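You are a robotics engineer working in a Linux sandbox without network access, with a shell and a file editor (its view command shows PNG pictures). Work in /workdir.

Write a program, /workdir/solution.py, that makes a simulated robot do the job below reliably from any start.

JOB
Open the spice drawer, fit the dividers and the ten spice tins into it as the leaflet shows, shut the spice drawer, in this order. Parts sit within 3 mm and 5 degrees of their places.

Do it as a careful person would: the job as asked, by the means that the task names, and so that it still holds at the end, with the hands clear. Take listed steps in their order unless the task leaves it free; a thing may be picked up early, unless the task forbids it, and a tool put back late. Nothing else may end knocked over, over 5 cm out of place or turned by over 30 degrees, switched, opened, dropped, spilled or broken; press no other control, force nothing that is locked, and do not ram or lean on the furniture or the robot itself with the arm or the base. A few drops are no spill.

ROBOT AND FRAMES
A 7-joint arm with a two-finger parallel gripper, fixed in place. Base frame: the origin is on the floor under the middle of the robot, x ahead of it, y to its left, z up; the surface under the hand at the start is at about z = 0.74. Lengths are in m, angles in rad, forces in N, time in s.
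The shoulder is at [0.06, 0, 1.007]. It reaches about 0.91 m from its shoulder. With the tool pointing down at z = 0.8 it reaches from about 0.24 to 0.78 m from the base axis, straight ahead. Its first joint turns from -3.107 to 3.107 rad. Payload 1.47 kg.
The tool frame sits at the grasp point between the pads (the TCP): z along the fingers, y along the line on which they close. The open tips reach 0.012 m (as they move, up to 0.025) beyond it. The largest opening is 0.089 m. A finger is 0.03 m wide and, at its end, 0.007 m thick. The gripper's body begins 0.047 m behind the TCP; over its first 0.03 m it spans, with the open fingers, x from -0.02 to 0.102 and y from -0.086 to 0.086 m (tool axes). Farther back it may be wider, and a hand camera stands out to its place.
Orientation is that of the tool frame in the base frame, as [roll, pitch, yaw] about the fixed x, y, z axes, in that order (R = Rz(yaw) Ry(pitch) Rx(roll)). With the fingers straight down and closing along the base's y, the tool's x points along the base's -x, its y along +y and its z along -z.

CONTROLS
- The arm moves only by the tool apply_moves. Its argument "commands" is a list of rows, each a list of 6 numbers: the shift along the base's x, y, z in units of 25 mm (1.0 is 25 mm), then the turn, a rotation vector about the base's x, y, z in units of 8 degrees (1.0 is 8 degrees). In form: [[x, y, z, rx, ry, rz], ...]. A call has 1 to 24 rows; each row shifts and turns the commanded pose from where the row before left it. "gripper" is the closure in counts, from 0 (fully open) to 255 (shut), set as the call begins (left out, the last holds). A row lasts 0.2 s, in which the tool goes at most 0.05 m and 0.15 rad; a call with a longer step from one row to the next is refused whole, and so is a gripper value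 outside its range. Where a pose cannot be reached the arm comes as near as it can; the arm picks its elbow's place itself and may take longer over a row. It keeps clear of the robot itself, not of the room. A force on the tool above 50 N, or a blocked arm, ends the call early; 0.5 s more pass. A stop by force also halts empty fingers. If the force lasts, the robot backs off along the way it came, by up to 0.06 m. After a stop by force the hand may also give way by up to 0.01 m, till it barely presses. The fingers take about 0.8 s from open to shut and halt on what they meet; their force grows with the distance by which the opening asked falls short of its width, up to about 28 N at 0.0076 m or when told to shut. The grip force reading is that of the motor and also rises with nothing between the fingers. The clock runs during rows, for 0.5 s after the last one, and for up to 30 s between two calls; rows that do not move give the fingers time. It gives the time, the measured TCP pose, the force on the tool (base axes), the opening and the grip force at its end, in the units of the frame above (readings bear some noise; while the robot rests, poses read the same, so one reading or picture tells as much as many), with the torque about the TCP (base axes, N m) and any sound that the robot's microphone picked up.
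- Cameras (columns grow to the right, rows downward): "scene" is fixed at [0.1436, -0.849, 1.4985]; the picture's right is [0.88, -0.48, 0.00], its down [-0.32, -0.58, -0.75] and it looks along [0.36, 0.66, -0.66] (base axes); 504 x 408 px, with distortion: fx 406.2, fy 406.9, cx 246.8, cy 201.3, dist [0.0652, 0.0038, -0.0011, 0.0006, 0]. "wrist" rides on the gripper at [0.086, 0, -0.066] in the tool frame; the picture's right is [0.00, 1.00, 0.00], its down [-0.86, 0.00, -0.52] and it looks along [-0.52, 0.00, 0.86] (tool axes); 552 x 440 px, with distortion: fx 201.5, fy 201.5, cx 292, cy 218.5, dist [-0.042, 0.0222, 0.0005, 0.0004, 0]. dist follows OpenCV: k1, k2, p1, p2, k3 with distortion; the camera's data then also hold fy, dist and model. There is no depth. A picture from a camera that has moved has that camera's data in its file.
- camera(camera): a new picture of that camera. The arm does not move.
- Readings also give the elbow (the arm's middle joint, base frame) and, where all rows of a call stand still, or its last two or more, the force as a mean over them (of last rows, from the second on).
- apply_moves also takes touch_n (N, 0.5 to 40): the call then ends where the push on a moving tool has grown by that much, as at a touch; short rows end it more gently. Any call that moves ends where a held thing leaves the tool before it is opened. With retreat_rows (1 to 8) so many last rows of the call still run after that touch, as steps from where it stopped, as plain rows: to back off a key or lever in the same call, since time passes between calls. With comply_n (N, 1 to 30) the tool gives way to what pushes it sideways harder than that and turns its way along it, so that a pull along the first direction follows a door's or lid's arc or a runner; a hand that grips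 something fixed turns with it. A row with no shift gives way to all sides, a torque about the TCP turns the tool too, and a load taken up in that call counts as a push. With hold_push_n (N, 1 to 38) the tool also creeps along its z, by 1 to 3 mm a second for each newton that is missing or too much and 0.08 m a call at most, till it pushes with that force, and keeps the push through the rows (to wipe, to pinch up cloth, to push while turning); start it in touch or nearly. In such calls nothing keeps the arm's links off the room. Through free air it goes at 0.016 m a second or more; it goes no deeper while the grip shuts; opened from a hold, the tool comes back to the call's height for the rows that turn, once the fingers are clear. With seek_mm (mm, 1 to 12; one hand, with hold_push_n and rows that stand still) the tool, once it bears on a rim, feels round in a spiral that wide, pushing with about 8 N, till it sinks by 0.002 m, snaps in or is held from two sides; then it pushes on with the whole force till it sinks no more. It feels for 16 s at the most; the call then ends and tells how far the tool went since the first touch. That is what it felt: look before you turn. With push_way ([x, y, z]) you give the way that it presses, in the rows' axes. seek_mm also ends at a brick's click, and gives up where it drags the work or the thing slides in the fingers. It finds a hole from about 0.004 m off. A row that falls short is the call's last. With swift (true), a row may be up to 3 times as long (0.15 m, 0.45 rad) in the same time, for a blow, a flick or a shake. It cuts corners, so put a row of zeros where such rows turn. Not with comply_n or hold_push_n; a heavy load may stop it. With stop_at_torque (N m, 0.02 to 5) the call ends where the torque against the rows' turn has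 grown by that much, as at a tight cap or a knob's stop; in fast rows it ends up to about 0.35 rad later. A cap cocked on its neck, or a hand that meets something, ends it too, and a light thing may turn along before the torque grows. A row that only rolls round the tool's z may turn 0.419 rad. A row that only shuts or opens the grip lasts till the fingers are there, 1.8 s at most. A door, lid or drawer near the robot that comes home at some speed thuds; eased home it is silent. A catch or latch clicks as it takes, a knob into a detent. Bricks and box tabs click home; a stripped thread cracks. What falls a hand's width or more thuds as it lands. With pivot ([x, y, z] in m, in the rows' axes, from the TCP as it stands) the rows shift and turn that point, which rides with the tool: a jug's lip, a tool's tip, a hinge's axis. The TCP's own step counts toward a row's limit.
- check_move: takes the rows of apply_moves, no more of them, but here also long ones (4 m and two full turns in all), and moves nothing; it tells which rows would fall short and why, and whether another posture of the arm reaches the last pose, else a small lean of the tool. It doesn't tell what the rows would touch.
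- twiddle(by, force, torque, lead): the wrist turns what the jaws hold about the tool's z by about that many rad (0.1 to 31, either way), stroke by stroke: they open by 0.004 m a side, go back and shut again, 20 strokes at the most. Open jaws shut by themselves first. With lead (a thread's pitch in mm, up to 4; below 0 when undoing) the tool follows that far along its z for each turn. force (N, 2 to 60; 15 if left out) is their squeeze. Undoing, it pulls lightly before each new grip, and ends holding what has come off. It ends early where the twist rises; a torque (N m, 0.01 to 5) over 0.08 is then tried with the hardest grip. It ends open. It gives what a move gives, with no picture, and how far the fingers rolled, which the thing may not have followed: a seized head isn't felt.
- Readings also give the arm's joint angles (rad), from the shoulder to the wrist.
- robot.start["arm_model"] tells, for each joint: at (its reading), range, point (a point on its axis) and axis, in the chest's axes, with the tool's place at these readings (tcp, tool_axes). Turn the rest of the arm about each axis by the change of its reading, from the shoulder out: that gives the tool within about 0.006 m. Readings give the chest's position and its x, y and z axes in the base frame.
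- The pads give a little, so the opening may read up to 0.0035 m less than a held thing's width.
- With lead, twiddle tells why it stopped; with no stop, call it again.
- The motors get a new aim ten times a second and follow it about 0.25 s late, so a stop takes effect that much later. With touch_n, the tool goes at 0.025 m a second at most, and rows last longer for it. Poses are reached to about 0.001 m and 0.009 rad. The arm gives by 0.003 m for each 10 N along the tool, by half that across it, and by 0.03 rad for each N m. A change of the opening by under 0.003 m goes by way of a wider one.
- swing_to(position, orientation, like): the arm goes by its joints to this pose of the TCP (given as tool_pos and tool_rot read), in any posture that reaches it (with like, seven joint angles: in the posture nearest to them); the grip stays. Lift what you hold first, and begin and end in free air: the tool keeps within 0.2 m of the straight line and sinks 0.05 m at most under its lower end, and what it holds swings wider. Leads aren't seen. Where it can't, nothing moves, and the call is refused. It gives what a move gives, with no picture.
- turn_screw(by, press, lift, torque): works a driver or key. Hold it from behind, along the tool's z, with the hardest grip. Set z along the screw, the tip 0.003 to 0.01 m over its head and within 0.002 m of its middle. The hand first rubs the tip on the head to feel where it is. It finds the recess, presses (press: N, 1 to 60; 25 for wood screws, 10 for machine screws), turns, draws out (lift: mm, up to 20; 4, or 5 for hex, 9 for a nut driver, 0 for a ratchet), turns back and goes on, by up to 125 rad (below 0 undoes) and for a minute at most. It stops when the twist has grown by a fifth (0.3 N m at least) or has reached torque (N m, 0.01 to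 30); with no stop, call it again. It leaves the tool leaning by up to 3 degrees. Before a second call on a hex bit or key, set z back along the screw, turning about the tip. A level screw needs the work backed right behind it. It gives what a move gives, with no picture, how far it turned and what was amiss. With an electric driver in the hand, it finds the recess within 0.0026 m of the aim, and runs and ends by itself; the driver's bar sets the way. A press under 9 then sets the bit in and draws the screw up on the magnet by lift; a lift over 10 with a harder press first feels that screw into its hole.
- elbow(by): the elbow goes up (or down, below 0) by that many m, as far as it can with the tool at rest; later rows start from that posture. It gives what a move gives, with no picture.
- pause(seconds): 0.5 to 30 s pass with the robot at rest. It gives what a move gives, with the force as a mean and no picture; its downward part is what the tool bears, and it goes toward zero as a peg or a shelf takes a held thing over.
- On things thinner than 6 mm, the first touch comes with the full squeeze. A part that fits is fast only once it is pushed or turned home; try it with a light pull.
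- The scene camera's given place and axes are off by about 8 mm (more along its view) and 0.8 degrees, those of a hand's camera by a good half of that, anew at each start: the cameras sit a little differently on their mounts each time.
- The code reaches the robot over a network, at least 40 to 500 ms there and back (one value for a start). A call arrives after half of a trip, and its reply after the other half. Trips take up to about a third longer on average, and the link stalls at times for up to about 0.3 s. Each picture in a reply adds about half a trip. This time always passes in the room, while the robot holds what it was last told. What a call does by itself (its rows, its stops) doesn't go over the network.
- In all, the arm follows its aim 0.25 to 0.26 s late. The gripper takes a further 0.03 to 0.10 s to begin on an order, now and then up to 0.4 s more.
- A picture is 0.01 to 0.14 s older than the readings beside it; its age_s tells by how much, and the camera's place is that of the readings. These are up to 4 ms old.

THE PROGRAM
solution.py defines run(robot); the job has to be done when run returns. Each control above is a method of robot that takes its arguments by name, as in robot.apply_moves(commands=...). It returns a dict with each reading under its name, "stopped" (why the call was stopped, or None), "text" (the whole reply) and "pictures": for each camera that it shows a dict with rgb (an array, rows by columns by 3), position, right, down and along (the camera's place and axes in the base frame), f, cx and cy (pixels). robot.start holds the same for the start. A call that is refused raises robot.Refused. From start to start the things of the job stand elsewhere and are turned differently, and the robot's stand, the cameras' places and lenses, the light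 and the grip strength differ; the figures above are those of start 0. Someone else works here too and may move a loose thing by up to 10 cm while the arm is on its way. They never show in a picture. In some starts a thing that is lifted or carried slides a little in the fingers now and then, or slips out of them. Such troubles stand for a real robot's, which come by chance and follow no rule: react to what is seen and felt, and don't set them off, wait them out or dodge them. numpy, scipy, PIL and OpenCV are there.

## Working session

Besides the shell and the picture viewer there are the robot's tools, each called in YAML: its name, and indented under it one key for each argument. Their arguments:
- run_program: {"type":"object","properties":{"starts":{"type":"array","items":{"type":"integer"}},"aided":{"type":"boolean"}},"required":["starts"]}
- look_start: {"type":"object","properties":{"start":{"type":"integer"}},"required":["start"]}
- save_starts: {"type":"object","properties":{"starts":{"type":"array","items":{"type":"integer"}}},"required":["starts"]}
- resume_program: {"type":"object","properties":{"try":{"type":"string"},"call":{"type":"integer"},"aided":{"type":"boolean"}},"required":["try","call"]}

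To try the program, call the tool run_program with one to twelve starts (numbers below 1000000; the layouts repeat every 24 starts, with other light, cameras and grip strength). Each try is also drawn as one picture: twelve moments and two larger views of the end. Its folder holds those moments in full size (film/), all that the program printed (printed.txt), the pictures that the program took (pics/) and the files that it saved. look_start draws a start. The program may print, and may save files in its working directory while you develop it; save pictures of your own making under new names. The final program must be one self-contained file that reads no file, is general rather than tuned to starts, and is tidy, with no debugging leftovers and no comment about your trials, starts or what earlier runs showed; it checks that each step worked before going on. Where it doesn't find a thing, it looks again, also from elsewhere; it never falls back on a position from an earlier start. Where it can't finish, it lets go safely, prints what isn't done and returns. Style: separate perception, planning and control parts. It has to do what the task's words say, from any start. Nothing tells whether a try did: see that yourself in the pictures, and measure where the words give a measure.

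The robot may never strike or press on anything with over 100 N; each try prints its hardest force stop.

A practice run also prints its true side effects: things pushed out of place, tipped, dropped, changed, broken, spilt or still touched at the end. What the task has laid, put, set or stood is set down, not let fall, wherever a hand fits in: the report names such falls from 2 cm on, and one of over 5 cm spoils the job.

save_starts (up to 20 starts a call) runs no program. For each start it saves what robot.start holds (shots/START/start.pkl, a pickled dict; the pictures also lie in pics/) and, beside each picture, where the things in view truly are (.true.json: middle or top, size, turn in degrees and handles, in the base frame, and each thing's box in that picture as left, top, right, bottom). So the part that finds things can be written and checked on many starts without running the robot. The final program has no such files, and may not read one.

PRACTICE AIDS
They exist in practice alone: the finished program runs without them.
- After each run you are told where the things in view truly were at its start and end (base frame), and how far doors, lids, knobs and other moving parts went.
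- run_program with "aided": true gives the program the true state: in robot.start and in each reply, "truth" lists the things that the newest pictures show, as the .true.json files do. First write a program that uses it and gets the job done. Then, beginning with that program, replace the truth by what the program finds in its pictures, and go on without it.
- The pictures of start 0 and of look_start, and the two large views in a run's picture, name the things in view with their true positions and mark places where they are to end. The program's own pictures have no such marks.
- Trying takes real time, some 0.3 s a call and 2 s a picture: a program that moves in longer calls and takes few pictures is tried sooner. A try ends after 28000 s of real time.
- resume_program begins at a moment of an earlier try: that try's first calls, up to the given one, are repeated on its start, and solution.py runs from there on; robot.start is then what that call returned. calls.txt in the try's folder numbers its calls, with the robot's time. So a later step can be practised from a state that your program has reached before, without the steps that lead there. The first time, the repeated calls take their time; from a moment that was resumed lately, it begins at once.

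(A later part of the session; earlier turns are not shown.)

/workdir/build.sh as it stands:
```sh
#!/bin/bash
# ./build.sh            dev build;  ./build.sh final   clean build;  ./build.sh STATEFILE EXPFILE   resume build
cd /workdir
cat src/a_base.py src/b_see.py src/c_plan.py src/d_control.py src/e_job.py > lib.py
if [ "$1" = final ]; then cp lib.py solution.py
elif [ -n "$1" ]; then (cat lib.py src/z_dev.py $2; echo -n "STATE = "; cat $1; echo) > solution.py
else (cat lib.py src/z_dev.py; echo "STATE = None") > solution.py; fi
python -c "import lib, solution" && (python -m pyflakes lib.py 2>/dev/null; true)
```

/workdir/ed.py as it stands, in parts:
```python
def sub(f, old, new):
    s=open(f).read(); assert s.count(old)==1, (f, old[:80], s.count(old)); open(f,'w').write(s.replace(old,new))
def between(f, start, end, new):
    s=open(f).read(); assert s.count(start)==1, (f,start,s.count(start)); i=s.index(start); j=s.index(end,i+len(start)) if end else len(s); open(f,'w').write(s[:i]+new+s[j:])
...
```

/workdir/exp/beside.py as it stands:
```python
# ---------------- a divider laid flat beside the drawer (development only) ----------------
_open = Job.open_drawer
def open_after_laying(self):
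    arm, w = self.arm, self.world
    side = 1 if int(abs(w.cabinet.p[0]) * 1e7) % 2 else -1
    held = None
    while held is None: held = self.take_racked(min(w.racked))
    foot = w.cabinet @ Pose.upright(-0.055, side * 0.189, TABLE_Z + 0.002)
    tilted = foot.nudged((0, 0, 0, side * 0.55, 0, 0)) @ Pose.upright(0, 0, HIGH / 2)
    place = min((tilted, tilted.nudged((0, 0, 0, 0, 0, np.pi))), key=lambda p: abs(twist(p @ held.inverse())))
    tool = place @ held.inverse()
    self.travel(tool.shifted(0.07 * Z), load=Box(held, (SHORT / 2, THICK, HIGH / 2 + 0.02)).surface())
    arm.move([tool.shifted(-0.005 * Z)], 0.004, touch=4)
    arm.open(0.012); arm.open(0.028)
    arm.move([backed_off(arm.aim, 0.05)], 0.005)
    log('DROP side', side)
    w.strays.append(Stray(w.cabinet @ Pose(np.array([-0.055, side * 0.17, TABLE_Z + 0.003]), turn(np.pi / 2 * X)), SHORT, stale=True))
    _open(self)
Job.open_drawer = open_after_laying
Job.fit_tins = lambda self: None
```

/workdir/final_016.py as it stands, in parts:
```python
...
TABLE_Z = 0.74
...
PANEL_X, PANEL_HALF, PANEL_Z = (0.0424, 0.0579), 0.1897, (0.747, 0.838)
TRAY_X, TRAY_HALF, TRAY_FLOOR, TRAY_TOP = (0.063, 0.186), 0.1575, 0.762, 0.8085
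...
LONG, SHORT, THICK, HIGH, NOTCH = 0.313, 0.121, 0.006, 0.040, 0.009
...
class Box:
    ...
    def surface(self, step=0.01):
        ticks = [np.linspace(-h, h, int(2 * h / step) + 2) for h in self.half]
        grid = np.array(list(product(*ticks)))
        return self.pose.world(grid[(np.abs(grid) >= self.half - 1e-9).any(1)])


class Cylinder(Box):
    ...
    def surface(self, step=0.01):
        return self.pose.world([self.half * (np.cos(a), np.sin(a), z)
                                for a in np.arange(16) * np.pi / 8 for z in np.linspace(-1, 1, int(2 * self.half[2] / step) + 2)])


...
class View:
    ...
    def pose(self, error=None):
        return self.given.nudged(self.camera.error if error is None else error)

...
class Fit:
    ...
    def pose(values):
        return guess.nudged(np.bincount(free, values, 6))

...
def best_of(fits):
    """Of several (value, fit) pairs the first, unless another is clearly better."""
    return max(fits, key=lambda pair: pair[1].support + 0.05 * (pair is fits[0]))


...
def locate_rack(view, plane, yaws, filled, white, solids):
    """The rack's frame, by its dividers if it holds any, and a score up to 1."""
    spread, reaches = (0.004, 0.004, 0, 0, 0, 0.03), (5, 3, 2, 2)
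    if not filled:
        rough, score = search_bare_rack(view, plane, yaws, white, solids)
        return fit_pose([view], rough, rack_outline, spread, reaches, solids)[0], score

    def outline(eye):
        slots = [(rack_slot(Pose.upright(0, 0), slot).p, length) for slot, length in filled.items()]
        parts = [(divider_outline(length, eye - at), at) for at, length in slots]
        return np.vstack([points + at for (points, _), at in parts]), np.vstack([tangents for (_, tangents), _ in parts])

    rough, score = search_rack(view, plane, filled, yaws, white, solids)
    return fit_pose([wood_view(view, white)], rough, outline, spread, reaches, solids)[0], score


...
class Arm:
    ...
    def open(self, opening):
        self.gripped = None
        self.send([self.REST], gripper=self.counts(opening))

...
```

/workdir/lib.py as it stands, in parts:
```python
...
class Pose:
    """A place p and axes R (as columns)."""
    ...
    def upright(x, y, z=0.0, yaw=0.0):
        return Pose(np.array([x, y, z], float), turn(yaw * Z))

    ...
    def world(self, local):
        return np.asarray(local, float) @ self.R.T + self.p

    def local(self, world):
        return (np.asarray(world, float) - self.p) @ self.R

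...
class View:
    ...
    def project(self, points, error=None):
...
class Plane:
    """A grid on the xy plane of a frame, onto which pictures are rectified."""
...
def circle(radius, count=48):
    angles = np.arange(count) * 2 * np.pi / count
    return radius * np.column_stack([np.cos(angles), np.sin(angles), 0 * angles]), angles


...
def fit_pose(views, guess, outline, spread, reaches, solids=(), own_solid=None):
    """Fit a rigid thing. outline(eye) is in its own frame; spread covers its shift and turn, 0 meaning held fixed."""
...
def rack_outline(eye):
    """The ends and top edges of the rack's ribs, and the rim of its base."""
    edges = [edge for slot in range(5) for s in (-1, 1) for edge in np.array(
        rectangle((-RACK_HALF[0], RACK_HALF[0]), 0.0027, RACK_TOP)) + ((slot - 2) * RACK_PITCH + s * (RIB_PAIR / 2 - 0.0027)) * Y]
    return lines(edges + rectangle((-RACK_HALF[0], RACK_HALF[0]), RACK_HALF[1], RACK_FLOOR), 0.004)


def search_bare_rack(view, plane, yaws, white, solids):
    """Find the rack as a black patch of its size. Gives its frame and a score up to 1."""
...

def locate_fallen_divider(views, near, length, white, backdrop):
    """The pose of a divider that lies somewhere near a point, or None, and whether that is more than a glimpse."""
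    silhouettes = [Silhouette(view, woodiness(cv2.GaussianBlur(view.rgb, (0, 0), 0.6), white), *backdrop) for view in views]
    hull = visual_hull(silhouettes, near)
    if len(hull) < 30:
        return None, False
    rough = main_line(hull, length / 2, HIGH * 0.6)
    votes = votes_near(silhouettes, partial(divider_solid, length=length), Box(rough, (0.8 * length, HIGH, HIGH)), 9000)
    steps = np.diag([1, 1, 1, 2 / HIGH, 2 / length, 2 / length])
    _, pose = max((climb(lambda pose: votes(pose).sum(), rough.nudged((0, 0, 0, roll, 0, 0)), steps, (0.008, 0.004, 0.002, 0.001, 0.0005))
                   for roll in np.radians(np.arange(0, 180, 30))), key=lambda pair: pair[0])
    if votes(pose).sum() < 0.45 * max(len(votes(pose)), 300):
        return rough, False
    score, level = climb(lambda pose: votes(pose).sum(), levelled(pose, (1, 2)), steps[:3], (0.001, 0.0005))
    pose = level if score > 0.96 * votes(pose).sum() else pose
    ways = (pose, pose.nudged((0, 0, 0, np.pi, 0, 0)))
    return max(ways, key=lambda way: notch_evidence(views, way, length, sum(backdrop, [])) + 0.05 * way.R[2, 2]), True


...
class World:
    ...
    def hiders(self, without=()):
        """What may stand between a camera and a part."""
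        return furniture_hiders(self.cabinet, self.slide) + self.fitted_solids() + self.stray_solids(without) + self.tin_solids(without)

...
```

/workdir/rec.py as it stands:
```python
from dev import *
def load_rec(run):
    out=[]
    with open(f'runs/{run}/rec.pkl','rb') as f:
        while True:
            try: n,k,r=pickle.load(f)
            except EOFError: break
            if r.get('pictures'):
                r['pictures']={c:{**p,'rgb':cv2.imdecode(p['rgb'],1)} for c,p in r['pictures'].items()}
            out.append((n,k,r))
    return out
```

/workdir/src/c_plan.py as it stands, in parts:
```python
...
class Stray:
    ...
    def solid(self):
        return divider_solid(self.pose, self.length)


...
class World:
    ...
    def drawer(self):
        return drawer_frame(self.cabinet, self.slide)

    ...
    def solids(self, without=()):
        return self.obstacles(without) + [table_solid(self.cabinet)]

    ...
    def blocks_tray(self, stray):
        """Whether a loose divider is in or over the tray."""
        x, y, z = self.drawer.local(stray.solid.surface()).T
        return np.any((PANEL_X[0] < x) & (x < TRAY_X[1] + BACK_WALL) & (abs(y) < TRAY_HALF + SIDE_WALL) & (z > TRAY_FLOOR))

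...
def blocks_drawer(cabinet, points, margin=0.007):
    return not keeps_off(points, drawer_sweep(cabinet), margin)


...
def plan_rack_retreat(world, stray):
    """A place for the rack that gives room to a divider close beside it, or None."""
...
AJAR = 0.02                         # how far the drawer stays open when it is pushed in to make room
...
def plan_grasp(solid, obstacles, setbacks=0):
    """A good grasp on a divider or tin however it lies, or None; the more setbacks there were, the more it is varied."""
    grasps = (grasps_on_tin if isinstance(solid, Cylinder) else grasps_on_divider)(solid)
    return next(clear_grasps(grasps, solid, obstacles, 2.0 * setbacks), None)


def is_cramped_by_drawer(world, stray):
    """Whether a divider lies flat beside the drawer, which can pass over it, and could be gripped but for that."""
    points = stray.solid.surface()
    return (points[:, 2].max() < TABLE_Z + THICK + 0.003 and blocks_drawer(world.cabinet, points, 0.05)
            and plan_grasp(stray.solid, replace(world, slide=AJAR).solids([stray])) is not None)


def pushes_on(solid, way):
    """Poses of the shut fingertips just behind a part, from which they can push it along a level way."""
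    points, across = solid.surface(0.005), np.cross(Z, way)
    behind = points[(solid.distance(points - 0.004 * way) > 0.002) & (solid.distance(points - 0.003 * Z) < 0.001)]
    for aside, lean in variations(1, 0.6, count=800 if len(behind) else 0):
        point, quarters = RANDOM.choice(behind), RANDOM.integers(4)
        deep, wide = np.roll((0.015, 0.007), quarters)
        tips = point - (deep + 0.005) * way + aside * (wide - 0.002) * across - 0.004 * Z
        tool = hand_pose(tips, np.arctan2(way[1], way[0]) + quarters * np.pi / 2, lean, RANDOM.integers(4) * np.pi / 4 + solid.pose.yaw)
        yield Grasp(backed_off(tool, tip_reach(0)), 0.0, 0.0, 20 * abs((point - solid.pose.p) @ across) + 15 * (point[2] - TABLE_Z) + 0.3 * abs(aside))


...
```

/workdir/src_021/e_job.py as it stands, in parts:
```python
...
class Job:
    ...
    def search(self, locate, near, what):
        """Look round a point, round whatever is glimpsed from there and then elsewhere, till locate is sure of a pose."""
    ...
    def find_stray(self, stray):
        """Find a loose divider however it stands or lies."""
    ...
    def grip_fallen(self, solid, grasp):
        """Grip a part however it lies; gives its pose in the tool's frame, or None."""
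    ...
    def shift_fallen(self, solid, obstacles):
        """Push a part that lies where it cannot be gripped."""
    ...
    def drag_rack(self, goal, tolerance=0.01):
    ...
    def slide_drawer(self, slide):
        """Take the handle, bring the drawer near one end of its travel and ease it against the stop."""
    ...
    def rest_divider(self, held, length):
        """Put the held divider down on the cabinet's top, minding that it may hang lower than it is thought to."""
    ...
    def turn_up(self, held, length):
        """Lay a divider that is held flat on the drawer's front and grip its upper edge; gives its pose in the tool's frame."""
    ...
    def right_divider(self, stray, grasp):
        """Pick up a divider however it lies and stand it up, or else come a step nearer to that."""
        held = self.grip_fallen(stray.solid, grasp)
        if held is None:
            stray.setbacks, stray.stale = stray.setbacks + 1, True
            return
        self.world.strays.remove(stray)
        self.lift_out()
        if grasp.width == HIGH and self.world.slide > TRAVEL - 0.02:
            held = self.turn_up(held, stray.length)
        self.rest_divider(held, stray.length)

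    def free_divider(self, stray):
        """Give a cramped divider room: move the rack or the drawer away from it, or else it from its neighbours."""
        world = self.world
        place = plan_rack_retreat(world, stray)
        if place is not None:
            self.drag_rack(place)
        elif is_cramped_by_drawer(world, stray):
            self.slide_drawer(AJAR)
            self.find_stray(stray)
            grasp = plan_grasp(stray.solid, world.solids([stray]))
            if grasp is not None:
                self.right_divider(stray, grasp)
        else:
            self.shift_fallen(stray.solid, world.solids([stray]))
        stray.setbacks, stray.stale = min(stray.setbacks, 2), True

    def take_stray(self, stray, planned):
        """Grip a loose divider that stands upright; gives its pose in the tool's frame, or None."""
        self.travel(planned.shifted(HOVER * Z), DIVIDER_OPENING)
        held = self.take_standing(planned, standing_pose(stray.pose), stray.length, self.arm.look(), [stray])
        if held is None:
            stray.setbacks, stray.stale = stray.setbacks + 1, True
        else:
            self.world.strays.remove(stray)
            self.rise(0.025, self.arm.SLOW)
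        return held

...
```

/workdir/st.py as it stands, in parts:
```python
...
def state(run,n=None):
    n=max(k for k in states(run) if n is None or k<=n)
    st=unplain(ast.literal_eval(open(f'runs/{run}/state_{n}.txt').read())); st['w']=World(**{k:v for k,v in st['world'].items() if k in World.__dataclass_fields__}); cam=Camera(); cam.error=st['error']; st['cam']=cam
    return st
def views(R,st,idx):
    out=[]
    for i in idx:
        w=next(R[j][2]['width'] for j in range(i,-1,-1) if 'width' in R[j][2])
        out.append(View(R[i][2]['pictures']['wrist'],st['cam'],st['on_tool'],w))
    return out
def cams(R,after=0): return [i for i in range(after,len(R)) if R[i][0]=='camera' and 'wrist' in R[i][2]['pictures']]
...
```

```bash
cd /workdir; for s in 177 178 179 180; do echo "== $s"; grep -n "free_divider\|slide_drawer\|drag_rack\|locate_fallen_div\|plan_grasp\|plan_push\|< grip_fallen\|DROP\|< reach_in\|> turn_up\|> rest_div" runs/022_start$s/dev.txt | sed 's/  */ /g; s/locate_fallen_divider/LFD/' | cut -c1-190 | head -22; done
```

```text
== 177
34: > drag_rack P[ 6.4 704.2 0. ]y46.7 #16
138:DROP side 1
139: > slide_drawer 0.1750 #76
161: = LFD True P[ 97.1 617.3 735. ]y39.3 z-row [ 8.7 -67.9 -72.9] err[-12.9 14.3 -8. ] true [(44.0, 90, [0.74, 0.746])] (10.0s)
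205: = plan_grasp None (4.5s)
242: = LFD True P[ 98.9 614.7 738.8]y42.0 z-row [ 13.8 -29.5 -94.6] err[-11.1 11.7 -4.2] true [(44.0, 90, [0.74, 0.746])] (7.8s)
251: = plan_grasp None (3.1s)
289: = LFD True P[ 98.1 613.1 739.7]y39.0 z-row [ 19.7 -41.6 -88.8] err[-11.9 10.1 -3.3] true [(44.0, 90, [0.74, 0.746])] (7.8s)
298: = plan_grasp None (3.2s)
339: = LFD True P[ 97.3 612.4 738.6]y40.6 z-row [ 24.9 -27.1 -93. ] err[-12.7 9.4 -4.4] true [(44.0, 90, [0.74, 0.746])] (7.7s)
348: = plan_grasp None (2.8s)
349: > free_divider SP[ 97.3 612.4 738.6]y40.6 #204
350: > drag_rack P[-35.6 700.7 0. ]y46.4 #204
== 178
43: > drag_rack P[442.2 251.2 0. ]y-20.6 #23
192:DROP side -1
193: > slide_drawer 0.1750 #108
215: = LFD True P[ 501.5 -250.2 755.1]y0.6 z-row [ 0.5 -24.7 96.9] err[ 0.5 -12.2 12.1] true [(0.0, 90, [0.74, 0.746])] (9.2s)
262: = plan_grasp None (3.3s)
299: = LFD True P[ 500.4 -250. 754. ]y0.1 z-row [ 0.7 -24.7 96.9] err[ -0.6 -12. 11. ] true [(0.0, 90, [0.74, 0.746])] (8.2s)
308: = plan_grasp None (2.9s)
349: = LFD True P[ 500.2 -238. 745.9]y0.5 z-row [ 0.4 -97.5 22.1] err[-0.8 -0. 2.9] true [(0.0, 90, [0.74, 0.746])] (7.6s)
358: = plan_grasp None (3.3s)
387: = LFD True P[ 499.7 -249.8 755.6]y0.6 z-row [ 1.7 -24.8 96.9] err[ -1.3 -11.8 12.6] true [(0.0, 90, [0.74, 0.746])] (7.1s)
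395: = LFD True P[382.6 85.4 756.3]y50.4 z-row [ 0. -0. 100.] err[ 0.6 1.4 -3.7] true [(51.0, 0, [0.74, 0.78])] (7.9s)
399: = LFD True P[382.9 84.4 758.7]y50.5 z-row [ 0. 0. 100.] err[ 0.9 0.4 -1.3] true [(51.0, 0, [0.74, 0.78])] (7.8s)
403: > slide_drawer 0.1750 #248
413: = plan_grasp None (3.1s)
414: = plan_grasp w6 o28 P[343.3 45.9 783.9]y50.5 in part [-54.9 6.1 25.2] lean [-14.3 -17.4 0. ] cost 0.94 (3.3s)
422: < reach_in True
423: < grip_fallen P[54.1 -0. 26.3]y-0.0
426: > rest_divider P[54.1 -0. 26.3]y-0.0 0.1210 #263
438: = LFD True P[ 500.4 -250.5 754. ]y0.4 z-row [ 2.6 -22.3 97.4] err[ -0.6 -12.5 11. ] true [(0.0, 90, [0.74, 0.746])] (7.9s)
446: = LFD True P[490.8 27.6 806.8]y-106.4 z-row [ -7.7 -99.7 3. ] err[-0.2 -0.4 1.8] true [(-107.0, 92, [0.797, 0.814])] (8.2s)
450: > slide_drawer 0.1750 #285
460: = plan_grasp w40 o56 P[487.1 37.6 832.5]y73.6 in part [-12.2 -24.9 -0. ] lean [ 3.7 -2.9 0. ] cost 0.36 (2.6s)
== 179
160:DROP side 1
161: > slide_drawer 0.1750 #89
183: = LFD True P[549.4 199.2 740.7]y-1.5 z-row [ 7.8 99. -11.9] err[-0.6 -0.8 -2.3] true [(-2.0, 90, [0.74, 0.746])] (9.8s)
222: = plan_grasp None (2.9s)
259: = LFD True P[547.6 213.3 748.3]y-5.2 z-row [ 20.8 -30. -93.1] err[-2.4 13.3 5.3] true [(-2.0, 90, [0.74, 0.746])] (9.4s)
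268: = plan_grasp None (3.2s)
313: = LFD True P[549.3 199.3 740.5]y-1.4 z-row [ 8.1 98.9 -12.1] err[-0.7 -0.7 -2.5] true [(-2.0, 90, [0.74, 0.746])] (7.9s)
322: = plan_grasp None (3.1s)
362: = LFD True P[547.9 213.7 744.6]y-8.3 z-row [ 24. -43.6 -86.7] err[-2.1 13.7 1.6] true [(-2.0, 90, [0.74, 0.746])] (8.2s)
371: = plan_grasp None (3.0s)
372: > free_divider SP[547.9 213.7 744.6]y-8.3 #218
374: = plan_push None None (9.5s)
382: = LFD True P[549.2 199.8 745.5]y-0.9 z-row [ 5.7 96.1 27.2] err[-0.8 -0.2 2.5] true [(-2.0, 90, [0.74, 0.746])] (7.4s)
384: = plan_grasp None (3.4s)
385: > free_divider SP[549.2 199.8 745.5]y-0.9 #226
387: = plan_push None None (5.5s)
395: = LFD True P[549.6 214. 740.7]y168.7 z-row [-15.5 71.9 -67.8] err[-0.4 14. -2.3] true [(-2.0, 90, [0.74, 0.746])] (7.2s)
397: = plan_grasp None (3.7s)
398: > free_divider SP[549.6 214. 740.7]y168.7 #234
400: = plan_push None None (5.3s)
410: = LFD True P[548.5 213.3 744.8]y-7.8 z-row [ 23.8 -40.6 -88.2] err[-1.5 13.3 1.8] true [(-2.0, 90, [0.74, 0.746])] (7.7s)
412: = plan_grasp None (3.1s)
== 180
139:DROP side 1
140: > slide_drawer 0.1750 #77
162: = LFD True P[501.6 261. 759. ]y0.1 z-row [ 4.4 34.1 93.9] err[ 0.6 11. 16. ] true [(0.0, 90, [0.74, 0.746])] (9.1s)
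201: = plan_grasp None (3.1s)
244: = LFD True P[498.1 264.1 748.3]y-3.7 z-row [ 21.1 -32.1 -92.3] err[-2.9 14.1 5.3] true [(0.0, 90, [0.74, 0.746])] (8.6s)
253: = plan_grasp None (3.5s)
290: = LFD True P[498.9 263.6 744.7]y-7.6 z-row [ 20.4 -53. -82.3] err[-2.1 13.6 1.7] true [(0.0, 90, [0.74, 0.746])] (8.2s)
299: = plan_grasp None (3.8s)
300: > free_divider SP[498.9 263.6 744.7]y-7.6 #175
302: = plan_push None None (8.5s)
310: = LFD True P[499.2 263.9 745.4]y-7.1 z-row [ 21.4 -47.5 -85.3] err[-1.8 13.9 2.4] true [(0.0, 90, [0.74, 0.746])] (7.6s)
312: = plan_grasp None (3.1s)
313: > free_divider SP[499.2 263.9 745.4]y-7.1 #183
315: = plan_push None None (10.0s)
323: = LFD True P[500. 264.3 744.1]y-7.2 z-row [ 22.1 -49.7 -83.9] err[-1. 14.3 1.1] true [(0.0, 90, [0.74, 0.746])] (7.2s)
325: = plan_grasp None (3.4s)
326: > free_divider SP[500. 264.3 744.1]y-7.2 #191
328: = plan_push None None (9.0s)
338: = LFD True P[499. 264.9 748.6]y-3.3 z-row [18.3 27.4 94.4] err[-2. 14.9 5.6] true [(0.0, 90, [0.74, 0.746])] (7.8s)
340: = plan_grasp None (3.2s)
377: = LFD True P[501.3 251.4 746.6]y0.3 z-row [ 3.9 96.8 24.6] err[0.3 1.4 3.6] true [(0.0, 90, [0.74, 0.746])] (7.2s)
386: = plan_grasp None (3.2s)
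```

```bash
cd /workdir && sed -n '349,400p' runs/022_start177/dev.txt | sed 's/  */ /g' | cut -c1-200 | head -24; echo; grep -n "free_divider\|slide_drawer\|drag_rack\|locate_fallen_div\|plan_grasp\|plan_push\|< grip_fallen\|DROP\|< reach_in\|> turn_up\|> rest_div" runs/022_start180/dev.txt | sed 's/  */ /g; s/locate_fallen_divider/LFD/' | cut -c1-170 | sed -n '23,50p'
```

```text
 > free_divider SP[ 97.3 612.4 738.6]y40.6 #204
 > drag_rack P[-35.6 700.7 0. ]y46.4 #204
 > look_at_rack #204
 #205 t457 to [ 7. 698.7 877. ] err [-2.5 0.7 -1.7] [-0. 0.1 -0. ] F[0.26, 0.22, 0.08] T[-0.01, 0.02, 0.0] w28.5 q3 0.52 q7 0.99 
 > spot_rack . P[ 6.8 701.7 0. ]y46.4 #206
 = locate_rack P[ 4.8 710.5 0. ]y46.1 0.70 (0.4s)
 < spot_rack True
 < look_at_rack True
 > take P[ 4.8 710.5 777. ]y46.1 0.0180 0.0290 #206
 #207 t461 to [ 4.8 710.5 807. ] err [-0.1 -0. 0.1] [-0. 0.1 0.3] F[-0.4, 0.2, -0.2] T[0.0, 0.01, 0.02] w28.5 q3 0.49 q7 0.99 
 #208 t462 to [ 4.8 710.5 777. ] err [ 1. -0.2 7.9] [-0.1 0.1 0.3] F[0.3, -0.8, 0.7] T[-0.04, -0.03, 0.0] w29.3 q3 0.48 q7 0.99 STOP row 1: the force on the tool changed by
 #209 t464 to [ 5.5 704.5 844.9] err [-0.2 -0.8 -0.2] [-0. 0.1 0.4] F[-0.1, 0.2, 0.7] T[0.02, -0.01, 0.01] w29.1 q3 0.49 q7 0.99 
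 < take False
 > look_at_rack #209
 #210 t465 to [ 5.7 698.6 877. ] err [-0.3 -0.4 0.5] [-0.2 -0.2 -0.2] F[0.4, 0.5, -0.5] T[0.01, -0.01, 0.0] w29.1 q3 0.49 q7 0.99 
 > spot_rack . P[ 4.8 710.5 0. ]y46.1 #211
 = locate_rack P[ 4.4 710.4 0. ]y46.6 0.63 (0.4s)
 < spot_rack True
 < look_at_rack True
 > take P[ 4.4 710.4 777. ]y46.6 0.0180 0.0290 #211
 #212 t469 to [ 4.4 710.4 807. ] err [1.9 0.5 0.7] [-0.1 -0.3 -0.2] F[0.6, 0.6, -0.6] T[-0.02, -0.03, 0.0] w29.1 q3 0.46 q7 0.98 
 #213 t471 to [ 4.4 710.4 777. ] err [ 2.4 -1. 6.3] [-0.3 -0.3 -0.2] F[0.7, -0.1, -0.4] T[-0.01, -0.02, -0.02] w29.3 q3 0.45 q7 0.98 STOP row 1: the force on the tool changed by
 #214 t472 to [ 6.1 703.9 843.3] err [-0.5 0.3 -0.9] [-0.1 -0.1 -0.1] F[0.2, -0.7, -1.0] T[-0.01, -0.02, 0.01] w28.7 q3 0.46 q7 0.98 
 < take False

387: > free_divider SP[501.3 251.4 746.6]y0.3 #227
389: = plan_push None None (5.5s)
397: = LFD True P[501. 250.7 744.7]y0.4 z-row [ 2.8 97.9 20.2] err[0. 0.7 1.7] true [(0.0, 90, [0.74, 0.746])] (7.1s)
399: = plan_grasp None (3.0s)
400: > free_divider SP[501. 250.7 744.7]y0.4 #235
402: = plan_push None None (4.9s)
410: = LFD True P[501.1 250.3 743.9]y-0.2 z-row [ 0. 100. 0.] err[0.1 0.3 0.9] true [(0.0, 90, [0.74, 0.746])] (7.8s)
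412: = plan_grasp None (2.4s)
413: > free_divider SP[501.1 250.3 743.9]y-0.2 #243
414: = plan_grasp w40 o56 P[465.7 250.4 768.8]y-0.2 in part [-35.4 24.9 -0. ] lean [-0. -0. 0.] cost 0.48 (2.6s)
415: > slide_drawer 0.0200 #243
433: = LFD True P[502.5 250.7 740.3]y-0.5 z-row [ 0. 100. -0.] err[ 1.5 0.7 -2.7] true [(0.0, 90, [0.74, 0.746])] (7.6s)
434: = plan_grasp w40 o56 P[466.7 251. 765.2]y-0.5 in part [-35.8 24.9 0. ] lean [ 0. -0. 0.] cost 0.48 (2.7s)
441: < reach_in True
450: = LFD True P[477.5 193.1 740.5]y0.4 z-row [ 0. 100. -0.] err[ 0.5 0.1 -2.5] true [(-1.0, 90, [0.74, 0.746])] (8.1s)
454: = LFD True P[477.8 193.2 740.4]y-0.4 z-row [ 0. 100. -0.] err[ 0.8 0.2 -2.6] true [(-1.0, 90, [0.74, 0.746])] (8.8s)
458: > slide_drawer 0.1750 #283
468: = plan_grasp None (2.8s)
469: > free_divider SP[477.8 193.2 740.4]y-0.4 #291
470: = plan_grasp w40 o56 P[471.9 193.3 765.3]y-0.4 in part [-5.9 24.9 0. ] lean [ 0. -0. 0.] cost 0.33 (2.4s)
471: > slide_drawer 0.0200 #291
487: = LFD True P[476.9 193.5 740.4]y-0.7 z-row [ 0. 100. -0.] err[-0.1 0.5 -2.6] true [(-1.0, 90, [0.74, 0.746])] (10.5s)
488: = plan_grasp w40 o56 P[467.8 193.6 765.3]y-0.7 in part [-9.2 24.9 -0. ] lean [ 0. -0. 0.] cost 0.35 (2.9s)
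499: < reach_in True
500: < grip_fallen P[ 9. -0. 24.]y-0.0
503: > rest_divider P[ 9. -0. 24.]y-0.0 0.1210 #316
514: = LFD True P[624.3 -0.1 858.5]y-90.2 z-row [ -1.8 -98.5 17.4] err[1.3 0.9 1.5] true [(90.0, 90, [0.854, 0.86])] (8.2s)
518: > slide_drawer 0.1750 #331
```

```bash
cd /workdir && cat st.py | head -50; ls runs/022_start177 | head -30
```

```text
from rec import *
import ast, os, sys
def unplain(x):
    if isinstance(x, list): return [unplain(v) for v in x]
    if isinstance(x, tuple) and x and x[0] == 'Stray': return Stray(unplain(x[1]), x[2])
    if isinstance(x, tuple) and x and x[0] == 'Pose': return Pose(np.array(x[1]), np.array(x[2]))
    if isinstance(x, tuple) and x and x[0] == 'array': return np.array(x[1])
    if isinstance(x, dict): return {k: unplain(v) for k, v in x.items()}
    return x
def states(run): return sorted(int(f[6:-4]) for f in os.listdir(f'runs/{run}') if f.startswith('state_'))
def state(run,n=None):
    n=max(k for k in states(run) if n is None or k<=n)
    st=unplain(ast.literal_eval(open(f'runs/{run}/state_{n}.txt').read())); st['w']=World(**{k:v for k,v in st['world'].items() if k in World.__dataclass_fields__}); cam=Camera(); cam.error=st['error']; st['cam']=cam
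    return st
def views(R,st,idx):
    out=[]
    for i in idx:
        w=next(R[j][2]['width'] for j in range(i,-1,-1) if 'width' in R[j][2])
        out.append(View(R[i][2]['pictures']['wrist'],st['cam'],st['on_tool'],w))
    return out
def cams(R,after=0): return [i for i in range(after,len(R)) if R[i][0]=='camera' and 'wrist' in R[i][2]['pictures']]
def crop(v,p,r=90,s=2):
    u=np.round(v.project(p)).astype(int); im=cv2.copyMakeBorder(bgr(v),r,r,r,r,cv2.BORDER_CONSTANT)
    u=np.clip(u,0,[im.shape[1]-2*r-1,im.shape[0]-2*r-1])
    return cv2.resize(im[u[1]:u[1]+2*r,u[0]:u[0]+2*r],None,fx=s,fy=s,interpolation=cv2.INTER_CUBIC)
calls.txt
dev.txt
film
film.png
pics
printed.txt
rec.pkl
solution.py
state_121.txt
state_135.txt
state_147.txt
state_16.txt
state_162.txt
state_174.txt
state_192.txt
state_204.txt
state_31.txt
state_42.txt
state_53.txt
state_59.txt
state_65.txt
state_90.txt
```

```bash
cd /workdir && cat > t80.py <<'EOF'
from st import *
run='022_start177'; R=load_rec(run); st=state(run,204); w=st['w']
idx=cams(R,204)[:2]; V=views(R,st,idx); print(idx, w.racked)
ims=[]
for i,v in zip(idx,V):
    print([ (t['name'],t['centre'],t['yaw']) for t in R[i][2].get('truth',[]) if 'rack' in t['name']])
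    near=w.rack
    plane, yaws = Plane(near, (-0.2, 0.2), (-0.2, 0.2), 0.002), near.yaw + np.radians(np.arange(-14, 15, 2))
    rough,score=search_bare_rack(v,plane,yaws,w.white,w.hiders())
    print('rough',near.local(rough.p)*1e3,np.degrees(rough.yaw),score)
    for dy in (0,-0.006,0.006,-0.012,0.012):
        p,f=fit_pose([v],rough@Pose.upright(0,dy),rack_outline,(0.004,0.004,0,0,0,0.03),(5,3,2,2),w.hiders())
        print(dy,near.local(p.p)*1e3,round(np.degrees(p.yaw),1),round(f.support,2),f.count)
    im=cv2.resize(bgr(v),None,fx=1.5,fy=1.5)
    for q in v.project(rough.world(rack_outline(None)[0])): cv2.circle(im,tuple((q*1.5).astype(int)),1,(0,0,255),-1)
    ims.append(im)
cv2.imwrite('o.png',ims[0])
EOF
python t80.py
```

```text
[206, 211] {}
[]
rough [ 4. 10.  0.] 46.43886210361573 0.7013397216796875
0 [5.   7.54 0.  ] 46.1 0.51 736
-0.006 [4.64 5.46 0.  ] 46.7 0.5 736
0.006 [ 5.11 13.19  0.  ] 46.1 0.51 736
-0.012 [0.67 0.04 0.  ] 46.7 0.82 736
0.012 [ 5.08 23.38  0.  ] 45.9 0.42 736
[]
rough [ 4. 10.  0.] 46.43886210361573 0.6714273691177368
0 [4.58 7.73 0.  ] 46.6 0.52 736
-0.006 [4.72 5.66 0.  ] 46.7 0.52 736
0.006 [ 4.61 13.35  0.  ] 46.4 0.53 736
-0.012 [4.63 0.31 0.  ] 46.6 0.75 736
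0.012 [ 4.54 21.27  0.  ] 46.4 0.31 736
```

View /workdir/o.png

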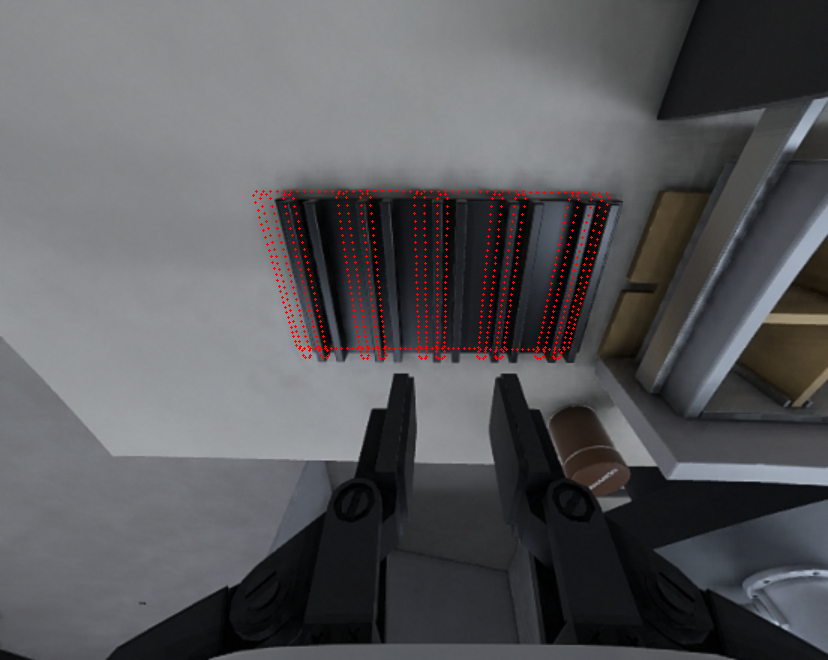

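```bash
cd /workdir && python - <<'EOF'
from ed import *
sub(B, """        return fit_pose([view], rough, rack_outline, spread, reaches, solids)[0], score
""", """        starts = [rough @ Pose.upright(x, y) for x, y in product((0, -0.005, 0.005), (0, -0.006, 0.006, -0.012, 0.012))]
        return best_of([fit_pose([view], start, rack_outline, spread, reaches, solids) for start in starts], 0.03)[0], score
""")
between(C, "def is_cramped_by_drawer", "def pushes_on", '''def is_cramped_by_drawer(world, stray):
    """Whether a divider is on the table close beside or before the open drawer, and gains room when that is pushed in."""
    x, y, z = world.drawer.local(stray.pose.p)
    return (z < TABLE_Z + 0.6 * HIGH and (abs(y) > TRAY_HALF or x < PANEL_X[0]) and not world.blocks_tray(stray)
            and blocks_drawer(world.cabinet, stray.solid.surface(), 0.03))


''')
between(J, "    def free_divider", "    def take_stray", '''    def free_divider(self, stray):
        """Give a cramped divider room: move the drawer or the rack away from it, or else it from its neighbours."""
        world = self.world
        if is_cramped_by_drawer(world, stray):
            self.slide_drawer(AJAR)
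            for _ in range(3):
                self.find_stray(stray)
                grasp = plan_grasp(stray.solid, world.solids([stray]), stray.setbacks)
                if grasp is None:
                    self.part_from_neighbours(stray)
                elif self.right_divider(stray, grasp):
                    return
        else:
            self.part_from_neighbours(stray)
        stray.setbacks, stray.stale = min(stray.setbacks, 2), True

    def part_from_neighbours(self, stray):
        place = plan_rack_retreat(self.world, stray)
        if place is None:
            self.shift_fallen(stray.solid, self.world.solids([stray]))
        else:
            self.drag_rack(place)

''')
sub(J, '''        """Pick up a divider however it lies and stand it up, or else come a step nearer to that."""
        held = self.grip_fallen(stray.solid, grasp)
        if held is None:
            stray.setbacks, stray.stale = stray.setbacks + 1, True
            return
''', '''        """Pick up a divider however it lies and stand it up, or else come a step nearer to that; tells whether it was gripped."""
        held = self.grip_fallen(stray.solid, grasp)
        if held is None:
            stray.setbacks, stray.stale = stray.setbacks + 1, True
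            return False
''')
sub(J, '''            held = self.turn_up(held, stray.length)
        self.rest_divider(held, stray.length)
''', '''            held = self.turn_up(held, stray.length)
        self.rest_divider(held, stray.length)
        return True
''')
EOF
grep -n "def is_cramped" -B2 -A9 src/c_plan.py; grep -n "def free_divider" -B3 -A28 src/e_job.py; ./build.sh
cat > t81.py <<'EOF'
from st import *
import glob, re, time
import importlib.util
spec=importlib.util.spec_from_file_location('old','final_016.py'); old=importlib.util.module_from_spec(spec); sys.modules['old']=old; spec.loader.exec_module(old)
for d in sorted(glob.glob('runs/021_*')+glob.glob('runs/018_*')):
    run=d[5:]; m=re.search(r'> return_rack +#(\d+)',open(d+'/dev.txt').read())
    if not m: continue
    R=load_rec(run); st=state(run,int(m[1])); w=st['w']; out=[]
    for i in cams(R,int(m[1])):
        v=views(R,st,[i])[0]; T=[t for t in R[i][2].get('truth',[]) if 'rack' in t['name']]
        near=Pose.upright(*v.tool.p[:2],0,w.rack.yaw if not out else st['rack_home'].yaw)
        plane, yaws = Plane(near, (-0.2, 0.2), (-0.2, 0.2), 0.002), near.yaw + np.radians(np.arange(-14, 15, 2))
        t0=time.time(); p,s=locate_rack(v,plane,yaws,{},w.white,w.hiders()); dt=time.time()-t0
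        q,_=old.locate_rack(v,plane,yaws,{},w.white,w.hiders())
        out.append(f"{s:.2f} new {np.round((p.p-T[0]['centre'])[:2]*1e3,1)} old {np.round((q.p-T[0]['centre'])[:2]*1e3,1)}" if T else f'{s:.2f} diff {np.round((p.p-q.p)[:2]*1e3,1)}')
    print(run,' | '.join(out),f'{dt:.1f}s')
EOF
python t81.py
```

```text
518-
519-
520:def is_cramped_by_drawer(world, stray):
521-    """Whether a divider is on the table close beside or before the open drawer, and gains room when that is pushed in."""
522-    x, y, z = world.drawer.local(stray.pose.p)
523-    return (z < TABLE_Z + 0.6 * HIGH and (abs(y) > TRAY_HALF or x < PANEL_X[0]) and not world.blocks_tray(stray)
524-            and blocks_drawer(world.cabinet, stray.solid.surface(), 0.03))
525-
526-
527-def pushes_on(solid, way):
528-    """Poses of the shut fingertips just behind a part, from which they can push it along a level way."""
529-    points, across = solid.surface(0.005), np.cross(Z, way)
407-        self.rest_divider(held, stray.length)
408-        return True
409-
410:    def free_divider(self, stray):
411-        """Give a cramped divider room: move the drawer or the rack away from it, or else it from its neighbours."""
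412-        world = self.world
413-        if is_cramped_by_drawer(world, stray):
414-            self.slide_drawer(AJAR)
415-            for _ in range(3):
416-                self.find_stray(stray)
417-                grasp = plan_grasp(stray.solid, world.solids([stray]), stray.setbacks)
418-                if grasp is None:
419-                    self.part_from_neighbours(stray)
420-                elif self.right_divider(stray, grasp):
421-                    return
422-        else:
423-            self.part_from_neighbours(stray)
424-        stray.setbacks, stray.stale = min(stray.setbacks, 2), True
425-
426-    def part_from_neighbours(self, stray):
427-        place = plan_rack_retreat(self.world, stray)
428-        if place is None:
429-            self.shift_fallen(stray.solid, self.world.solids([stray]))
430-        else:
431-            self.drag_rack(place)
432-
433-    def take_stray(self, stray, planned):
434-        """Grip a loose divider that stands upright; gives its pose in the tool's frame, or None."""
435-        self.travel(planned.shifted(HOVER * Z), DIVIDER_OPENING)
436-        held = self.take_standing(planned, standing_pose(stray.pose), stray.length, self.arm.look(), [stray])
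437-        if held is None:
438-            stray.setbacks, stray.stale = stray.setbacks + 1, True
018_start141 0.14 diff [0. 0.] | 0.81 diff [0. 0.] | 0.79 diff [0. 0.] 2.0s
018_start142 0.16 diff [14.1  0.1] | 0.85 diff [-2.9  5.6] 1.8s
018_start144 0.19 diff [0. 0.] | 0.84 diff [2.2 4.8] 1.9s
018_start145 0.15 diff [4.9 9.9] | 0.88 diff [0. 0.] 2.0s
018_start146 0.15 diff [5.  0.7] | 0.77 diff [-1.5 -7. ] | 0.74 diff [-2.1 -7.4] 2.0s
018_start147 0.22 new [-157.9 -405.1] old [-157.9 -405.1] | 0.85 new [ 0.6 -0.6] old [ 0.6 -0.6] | 0.85 new [ 0.4 -0.3] old [ 0.4 -0.3] | 0.84 new [ 0.7 -0.3] old [ 0.7 -0.3] | 0.84 new [ 0.5 -0.2] old [ 0.5 -0.2] | 0.84 new [ 0.1 -0.3] old [ 0.1 -0.3] 1.9s
018_start149 0.15 diff [0. 0.] | 0.81 diff [-0.6  5.5] | 0.81 diff [ 0.2 -5.9] | 0.84 diff [-4.7 -0.3] 1.9s
018_start150 0.15 diff [0. 0.] | 0.79 diff [ 2.6 -6.6] 1.8s
018_start151 0.20 new [  94.1 -388.2] old [  94.1 -388.2] | 0.82 new [-0.4  0.1] old [-3.9  6.3] 1.9s
018_start152 0.19 diff [ 5.  -3.9] | 0.80 diff [0. 0.] | 0.78 diff [-2.7 -1.2] 2.0s
018_start153 0.18 diff [10.6 -3.2] | 0.83 diff [ 0.7 -8.4] | 0.81 diff [-7.4  0.6] | 0.83 diff [0. 0.] 2.0s
021_start165 0.17 diff [ -1.6 -12.7] | 0.84 diff [0. 0.] 2.2s
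021_start166 0.16 diff [0. 0.] | 0.85 diff [-2.1 -5.5] 1.8s
021_start167 0.16 diff [ 12.9 -10.8] | 0.83 diff [-4.3  5.1] 2.1s
021_start168 0.15 diff [0. 0.] | 0.83 diff [0. 0.] 2.0s
021_start169 0.13 diff [0. 0.] | 0.86 diff [0. 0.] 2.0s
021_start170 0.16 diff [ 3.  13.7] | 0.77 diff [-2.1 -6.9] | 0.74 diff [-2.1 -6.9] 1.9s
021_start171 0.22 new [-149.  -380.5] old [-149.  -380.5] | 0.85 new [0.1 0.8] old [0.1 0.8] | 0.86 new [-0.6  0.6] old [-0.6  0.6] 1.9s
021_start172 0.16 diff [0. 0.] | 0.83 diff [-1.4 -5.2] | 0.84 diff [0. 0.] 1.9s
021_start173 0.15 diff [0. 0.] | 0.83 diff [-4.1 -6.5] | 0.84 diff [-3.9 -5.7] 2.1s
021_start174 0.15 diff [0. 0.] | 0.82 diff [ 2.2 -7.9] 1.8s
021_start175 0.21 diff [0. 0.] | 0.80 diff [-1.7 -4. ] 1.8s
021_start176 0.15 new [  59.5 -261.8] old [  59.5 -261.8] | 0.84 new [-0.3 -0.2] old [-0.1  6.1] | 0.84 new [ 0.2 -1. ] old [ 1.1 -6.9] 1.9s
```

```bash
cd /workdir && ./build.sh none.txt exp/beside.py
```

```text
(no output)
```

run_program:
  starts: [177,178,179,180]
  aided: true

```text
start 177: the program ran to its end; ended at 162 s after 75 calls; force stops 0; side effects: none; picture: runs/023_start177/film.png
truly, at the start (base frame, m): spice drawer middle [0.331, 0.585, 0.781], slid to 0.0 (shut 0.0, open 0.175); long divider middle [-0.013, 0.733, 0.768], turned 34.0 degrees; short divider middle [0.011, 0.698, 0.768], turned 34.0 degrees; short divider middle [0.035, 0.663, 0.768], turned 34.0 degrees; short divider middle [0.058, 0.629, 0.768], turned 34.0 degrees; short divider middle [0.082, 0.594, 0.768], turned 34.0 degrees; paprika tin middle [0.562, 0.401, 0.77], turned 24.0 degrees; basil tin middle [0.255, 0.292, 0.77], turned 65.0 degrees; salt tin middle [0.513, 0.281, 0.77], turned -161.0 degrees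; sumac tin middle [0.432, 0.246, 0.77], turned -140.0 degrees; curry tin middle [0.674, 0.256, 0.77], turned 128.0 degrees; poppy seed tin middle [0.659, 0.149, 0.77], turned -45.0 degrees; turmeric tin middle [0.197, 0.352, 0.77], turned 168.0 degrees; pepper tin middle [0.456, 0.117, 0.77], turned 138.0 degrees; mint tin middle [0.523, 0.045, 0.77], turned 89.0 degrees; cinnamon tin middle [0.186, 0.541, 0.77], turned -16.0 degrees
truly, at the end (base frame, m): spice drawer middle [0.331, 0.585, 0.781], slid to 0.0 (shut 0.0, open 0.175); long divider middle [-0.053, 0.759, 0.768], turned 47.0 degrees; short divider middle [-0.023, 0.73, 0.768], turned 47.0 degrees; short divider middle [0.008, 0.701, 0.768], turned 47.0 degrees; short divider middle [0.038, 0.672, 0.768], turned 47.0 degrees; short divider middle [0.099, 0.613, 0.743], turned 44.0 degrees; paprika tin middle [0.562, 0.401, 0.77], turned 24.0 degrees; basil tin middle [0.289, 0.245, 0.77], turned 64.0 degrees; salt tin middle [0.513, 0.281, 0.77], turned -161.0 degrees; sumac tin middle [0.432, 0.246, 0.77], turned -140.0 degrees; curry tin middle [0.674, 0.256, 0.77], turned 128.0 degrees; poppy seed tin middle [0.659, 0.149, 0.77], turned -45.0 degrees; turmeric tin middle [0.36, 0.276, 0.77], turned 141.0 degrees; pepper tin middle [0.456, 0.117, 0.77], turned 138.0 degrees; mint tin middle [0.523, 0.045, 0.77], turned 89.0 degrees; cinnamon tin middle [-0.001, 0.521, 0.77], turned 18.0 degrees
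truly, parts that move: spice drawer slides from 0 (shut) to 175 (open) mm: 0 at the start, 0 to 0 on the way, 0 at the end
Done: look over the table
Done: clear the drawer's way
Stopped: . Not done: open the drawer; fit the dividers; fit the tins; shut the drawer; put the rack back
calls 75

start 178: the program ran to its end; ended at 2079 s after 766 calls; force stops 0; side effects: none; picture: runs/023_start178/film.png
truly, at the start (base frame, m): spice drawer middle [0.648, -0.07, 0.781], slid to 0.0 (shut 0.0, open 0.175); long divider middle [0.478, 0.285, 0.768], turned -21.0 degrees; short divider middle [0.463, 0.246, 0.768], turned -21.0 degrees; short divider middle [0.448, 0.207, 0.768], turned -21.0 degrees; short divider middle [0.433, 0.167, 0.768], turned -21.0 degrees; short divider middle [0.418, 0.128, 0.768], turned -21.0 degrees; paprika tin middle [0.372, -0.308, 0.77], turned 19.0 degrees; basil tin middle [0.58, -0.324, 0.77], turned 114.0 degrees; salt tin middle [0.394, 0.001, 0.77], turned -158.0 degrees; sumac tin middle [0.365, -0.514, 0.77], turned 98.0 degrees; curry tin middle [0.618, -0.467, 0.77], turned 116.0 degrees; poppy seed tin middle [0.446, -0.093, 0.77], turned 171.0 degrees; turmeric tin middle [0.448, -0.181, 0.77], turned 48.0 degrees; pepper tin middle [0.49, -0.556, 0.77], turned 176.0 degrees; mint tin middle [0.687, -0.357, 0.77], turned 89.0 degrees; cinnamon tin middle [0.425, -0.388, 0.77], turned -99.0 degrees
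truly, at the end (base frame, m): spice drawer middle [0.624, -0.07, 0.781], slid to 0.0235 (shut 0.0, open 0.175); short divider middle [0.657, 0.026, 0.782], turned 0.0 degrees; short divider middle [0.657, -0.037, 0.782], turned 0.0 degrees; short divider middle [0.657, -0.102, 0.782], turned 0.0 degrees; short divider middle [0.502, -0.24, 0.743], turned 0.0 degrees; paprika tin middle [0.372, -0.308, 0.77], turned 19.0 degrees; basil tin middle [0.58, -0.324, 0.77], turned 114.0 degrees; salt tin middle [0.537, 0.169, 0.77], turned -138.0 degrees; sumac tin middle [0.365, -0.514, 0.77], turned 98.0 degrees; curry tin middle [0.526, -0.48, 0.77], turned 161.0 degrees; poppy seed tin middle [0.337, -0.241, 0.77], turned 144.0 degrees; turmeric tin middle [0.448, -0.31, 0.77], turned 41.0 degrees; pepper tin middle [0.49, -0.556, 0.77], turned 176.0 degrees; mint tin middle [0.587, -0.401, 0.77], turned 104.0 degrees; cinnamon tin middle [0.425, -0.388, 0.77], turned -99.0 degrees
truly, parts that move: spice drawer slides from 0 (shut) to 175 (open) mm: 0 at the start, 0 to 175 on the way, 23.5 at the end
Done: look over the table
Done: clear the drawer's way
Done: open the drawer
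Stopped: dev time limit. Not done: fit the dividers; fit the tins; shut the drawer; put the rack back
calls 766

start 179: the program ran to its end; ended at 919 s after 383 calls; force stops 0; side effects: none; picture: runs/023_start179/film.png
truly, at the start (base frame, m): spice drawer middle [0.698, 0.03, 0.781], slid to 0.0 (shut 0.0, open 0.175); long divider middle [0.572, 0.476, 0.768], turned -8.0 degrees; short divider middle [0.566, 0.434, 0.768], turned -8.0 degrees; short divider middle [0.56, 0.393, 0.768], turned -8.0 degrees; short divider middle [0.555, 0.351, 0.768], turned -8.0 degrees; short divider middle [0.549, 0.31, 0.768], turned -8.0 degrees; paprika tin middle [0.491, -0.379, 0.77], turned 157.0 degrees; basil tin middle [0.657, -0.209, 0.77], turned 67.0 degrees; salt tin middle [0.559, -0.104, 0.77], turned -48.0 degrees; sumac tin middle [0.466, 0.049, 0.77], turned -142.0 degrees; curry tin middle [0.626, -0.285, 0.77], turned -61.0 degrees; poppy seed tin middle [0.842, -0.263, 0.77], turned 13.0 degrees; turmeric tin middle [0.585, -0.475, 0.77], turned -46.0 degrees; pepper tin middle [0.665, -0.395, 0.77], turned -28.0 degrees; mint tin middle [0.431, -0.175, 0.77], turned 64.0 degrees; cinnamon tin middle [0.507, -0.182, 0.77], turned -82.0 degrees
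truly, at the end (base frame, m): spice drawer middle [0.698, 0.03, 0.781], slid to -0.0 (shut 0.0, open 0.175); paprika tin middle [0.491, -0.379, 0.77], turned 157.0 degrees; basil tin middle [0.657, -0.209, 0.77], turned 67.0 degrees; salt tin middle [0.587, -0.22, 0.77], turned -122.0 degrees; sumac tin middle [0.389, 0.201, 0.77], turned -120.0 degrees; curry tin middle [0.626, -0.285, 0.77], turned -61.0 degrees; poppy seed tin middle [0.558, -0.309, 0.77], turned 6.0 degrees; turmeric tin middle [0.585, -0.475, 0.77], turned -46.0 degrees; pepper tin middle [0.617, -0.379, 0.77], turned -29.0 degrees; mint tin middle [0.431, -0.175, 0.77], turned 64.0 degrees; cinnamon tin middle [0.509, -0.21, 0.77], turned -85.0 degrees; divider rack middle [0.56, 0.392, 0.75], turned -98.0 degrees; leaflet middle [0.91, 0.45, 0.873], turned -91.0 degrees
truly, parts that move: spice drawer slides from 0 (shut) to 175 (open) mm: 0 at the start, 0 to 175 on the way, -0 at the end
Done: look over the table
Done: clear the drawer's way
Done: open the drawer
Done: fit the dividers
Done: fit the tins
Done: shut the drawer
Done: put the rack back
calls 383

start 180: the program ran to its end; ended at 1048 s after 384 calls; force stops 0; side effects: none; picture: runs/023_start180/film.png
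truly, at the start (base frame, m): spice drawer middle [0.648, 0.08, 0.781], slid to 0.0 (shut 0.0, open 0.175); long divider middle [0.509, 0.495, 0.768], turned 9.0 degrees; short divider middle [0.516, 0.454, 0.768], turned 9.0 degrees; short divider middle [0.523, 0.412, 0.768], turned 9.0 degrees; short divider middle [0.529, 0.371, 0.768], turned 9.0 degrees; short divider middle [0.536, 0.329, 0.768], turned 9.0 degrees; paprika tin middle [0.379, -0.284, 0.77], turned -63.0 degrees; basil tin middle [0.435, -0.44, 0.77], turned -34.0 degrees; salt tin middle [0.409, -0.023, 0.77], turned 68.0 degrees; sumac tin middle [0.521, 0.017, 0.77], turned 91.0 degrees; curry tin middle [0.498, 0.16, 0.77], turned -156.0 degrees; poppy seed tin middle [0.585, -0.159, 0.77], turned 148.0 degrees; turmeric tin middle [0.502, -0.122, 0.77], turned 120.0 degrees; pepper tin middle [0.632, -0.335, 0.77], turned -49.0 degrees; mint tin middle [0.372, -0.131, 0.77], turned -136.0 degrees; cinnamon tin middle [0.406, -0.363, 0.77], turned 93.0 degrees
truly, at the end (base frame, m): spice drawer middle [0.648, 0.08, 0.781], slid to 0.0 (shut 0.0, open 0.175); paprika tin middle [0.379, -0.284, 0.77], turned -63.0 degrees; basil tin middle [0.435, -0.44, 0.77], turned -34.0 degrees; salt tin middle [0.437, -0.169, 0.77], turned 47.0 degrees; sumac tin middle [0.656, -0.179, 0.77], turned 16.0 degrees; curry tin middle [0.366, 0.27, 0.77], turned -164.0 degrees; turmeric tin middle [0.518, -0.188, 0.77], turned -172.0 degrees; pepper tin middle [0.632, -0.335, 0.77], turned -49.0 degrees; mint tin middle [0.372, -0.131, 0.77], turned -136.0 degrees; divider rack middle [0.523, 0.412, 0.75], turned -81.0 degrees; leaflet middle [0.803, 0.499, 0.873], turned -89.0 degrees
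truly, parts that move: spice drawer slides from 0 (shut) to 175 (open) mm: 0 at the start, 0 to 175 on the way, 0 at the end
Done: look over the table
Done: clear the drawer's way
Done: open the drawer
Done: fit the dividers
Done: fit the tins
Done: shut the drawer
Done: put the rack back
calls 384
```

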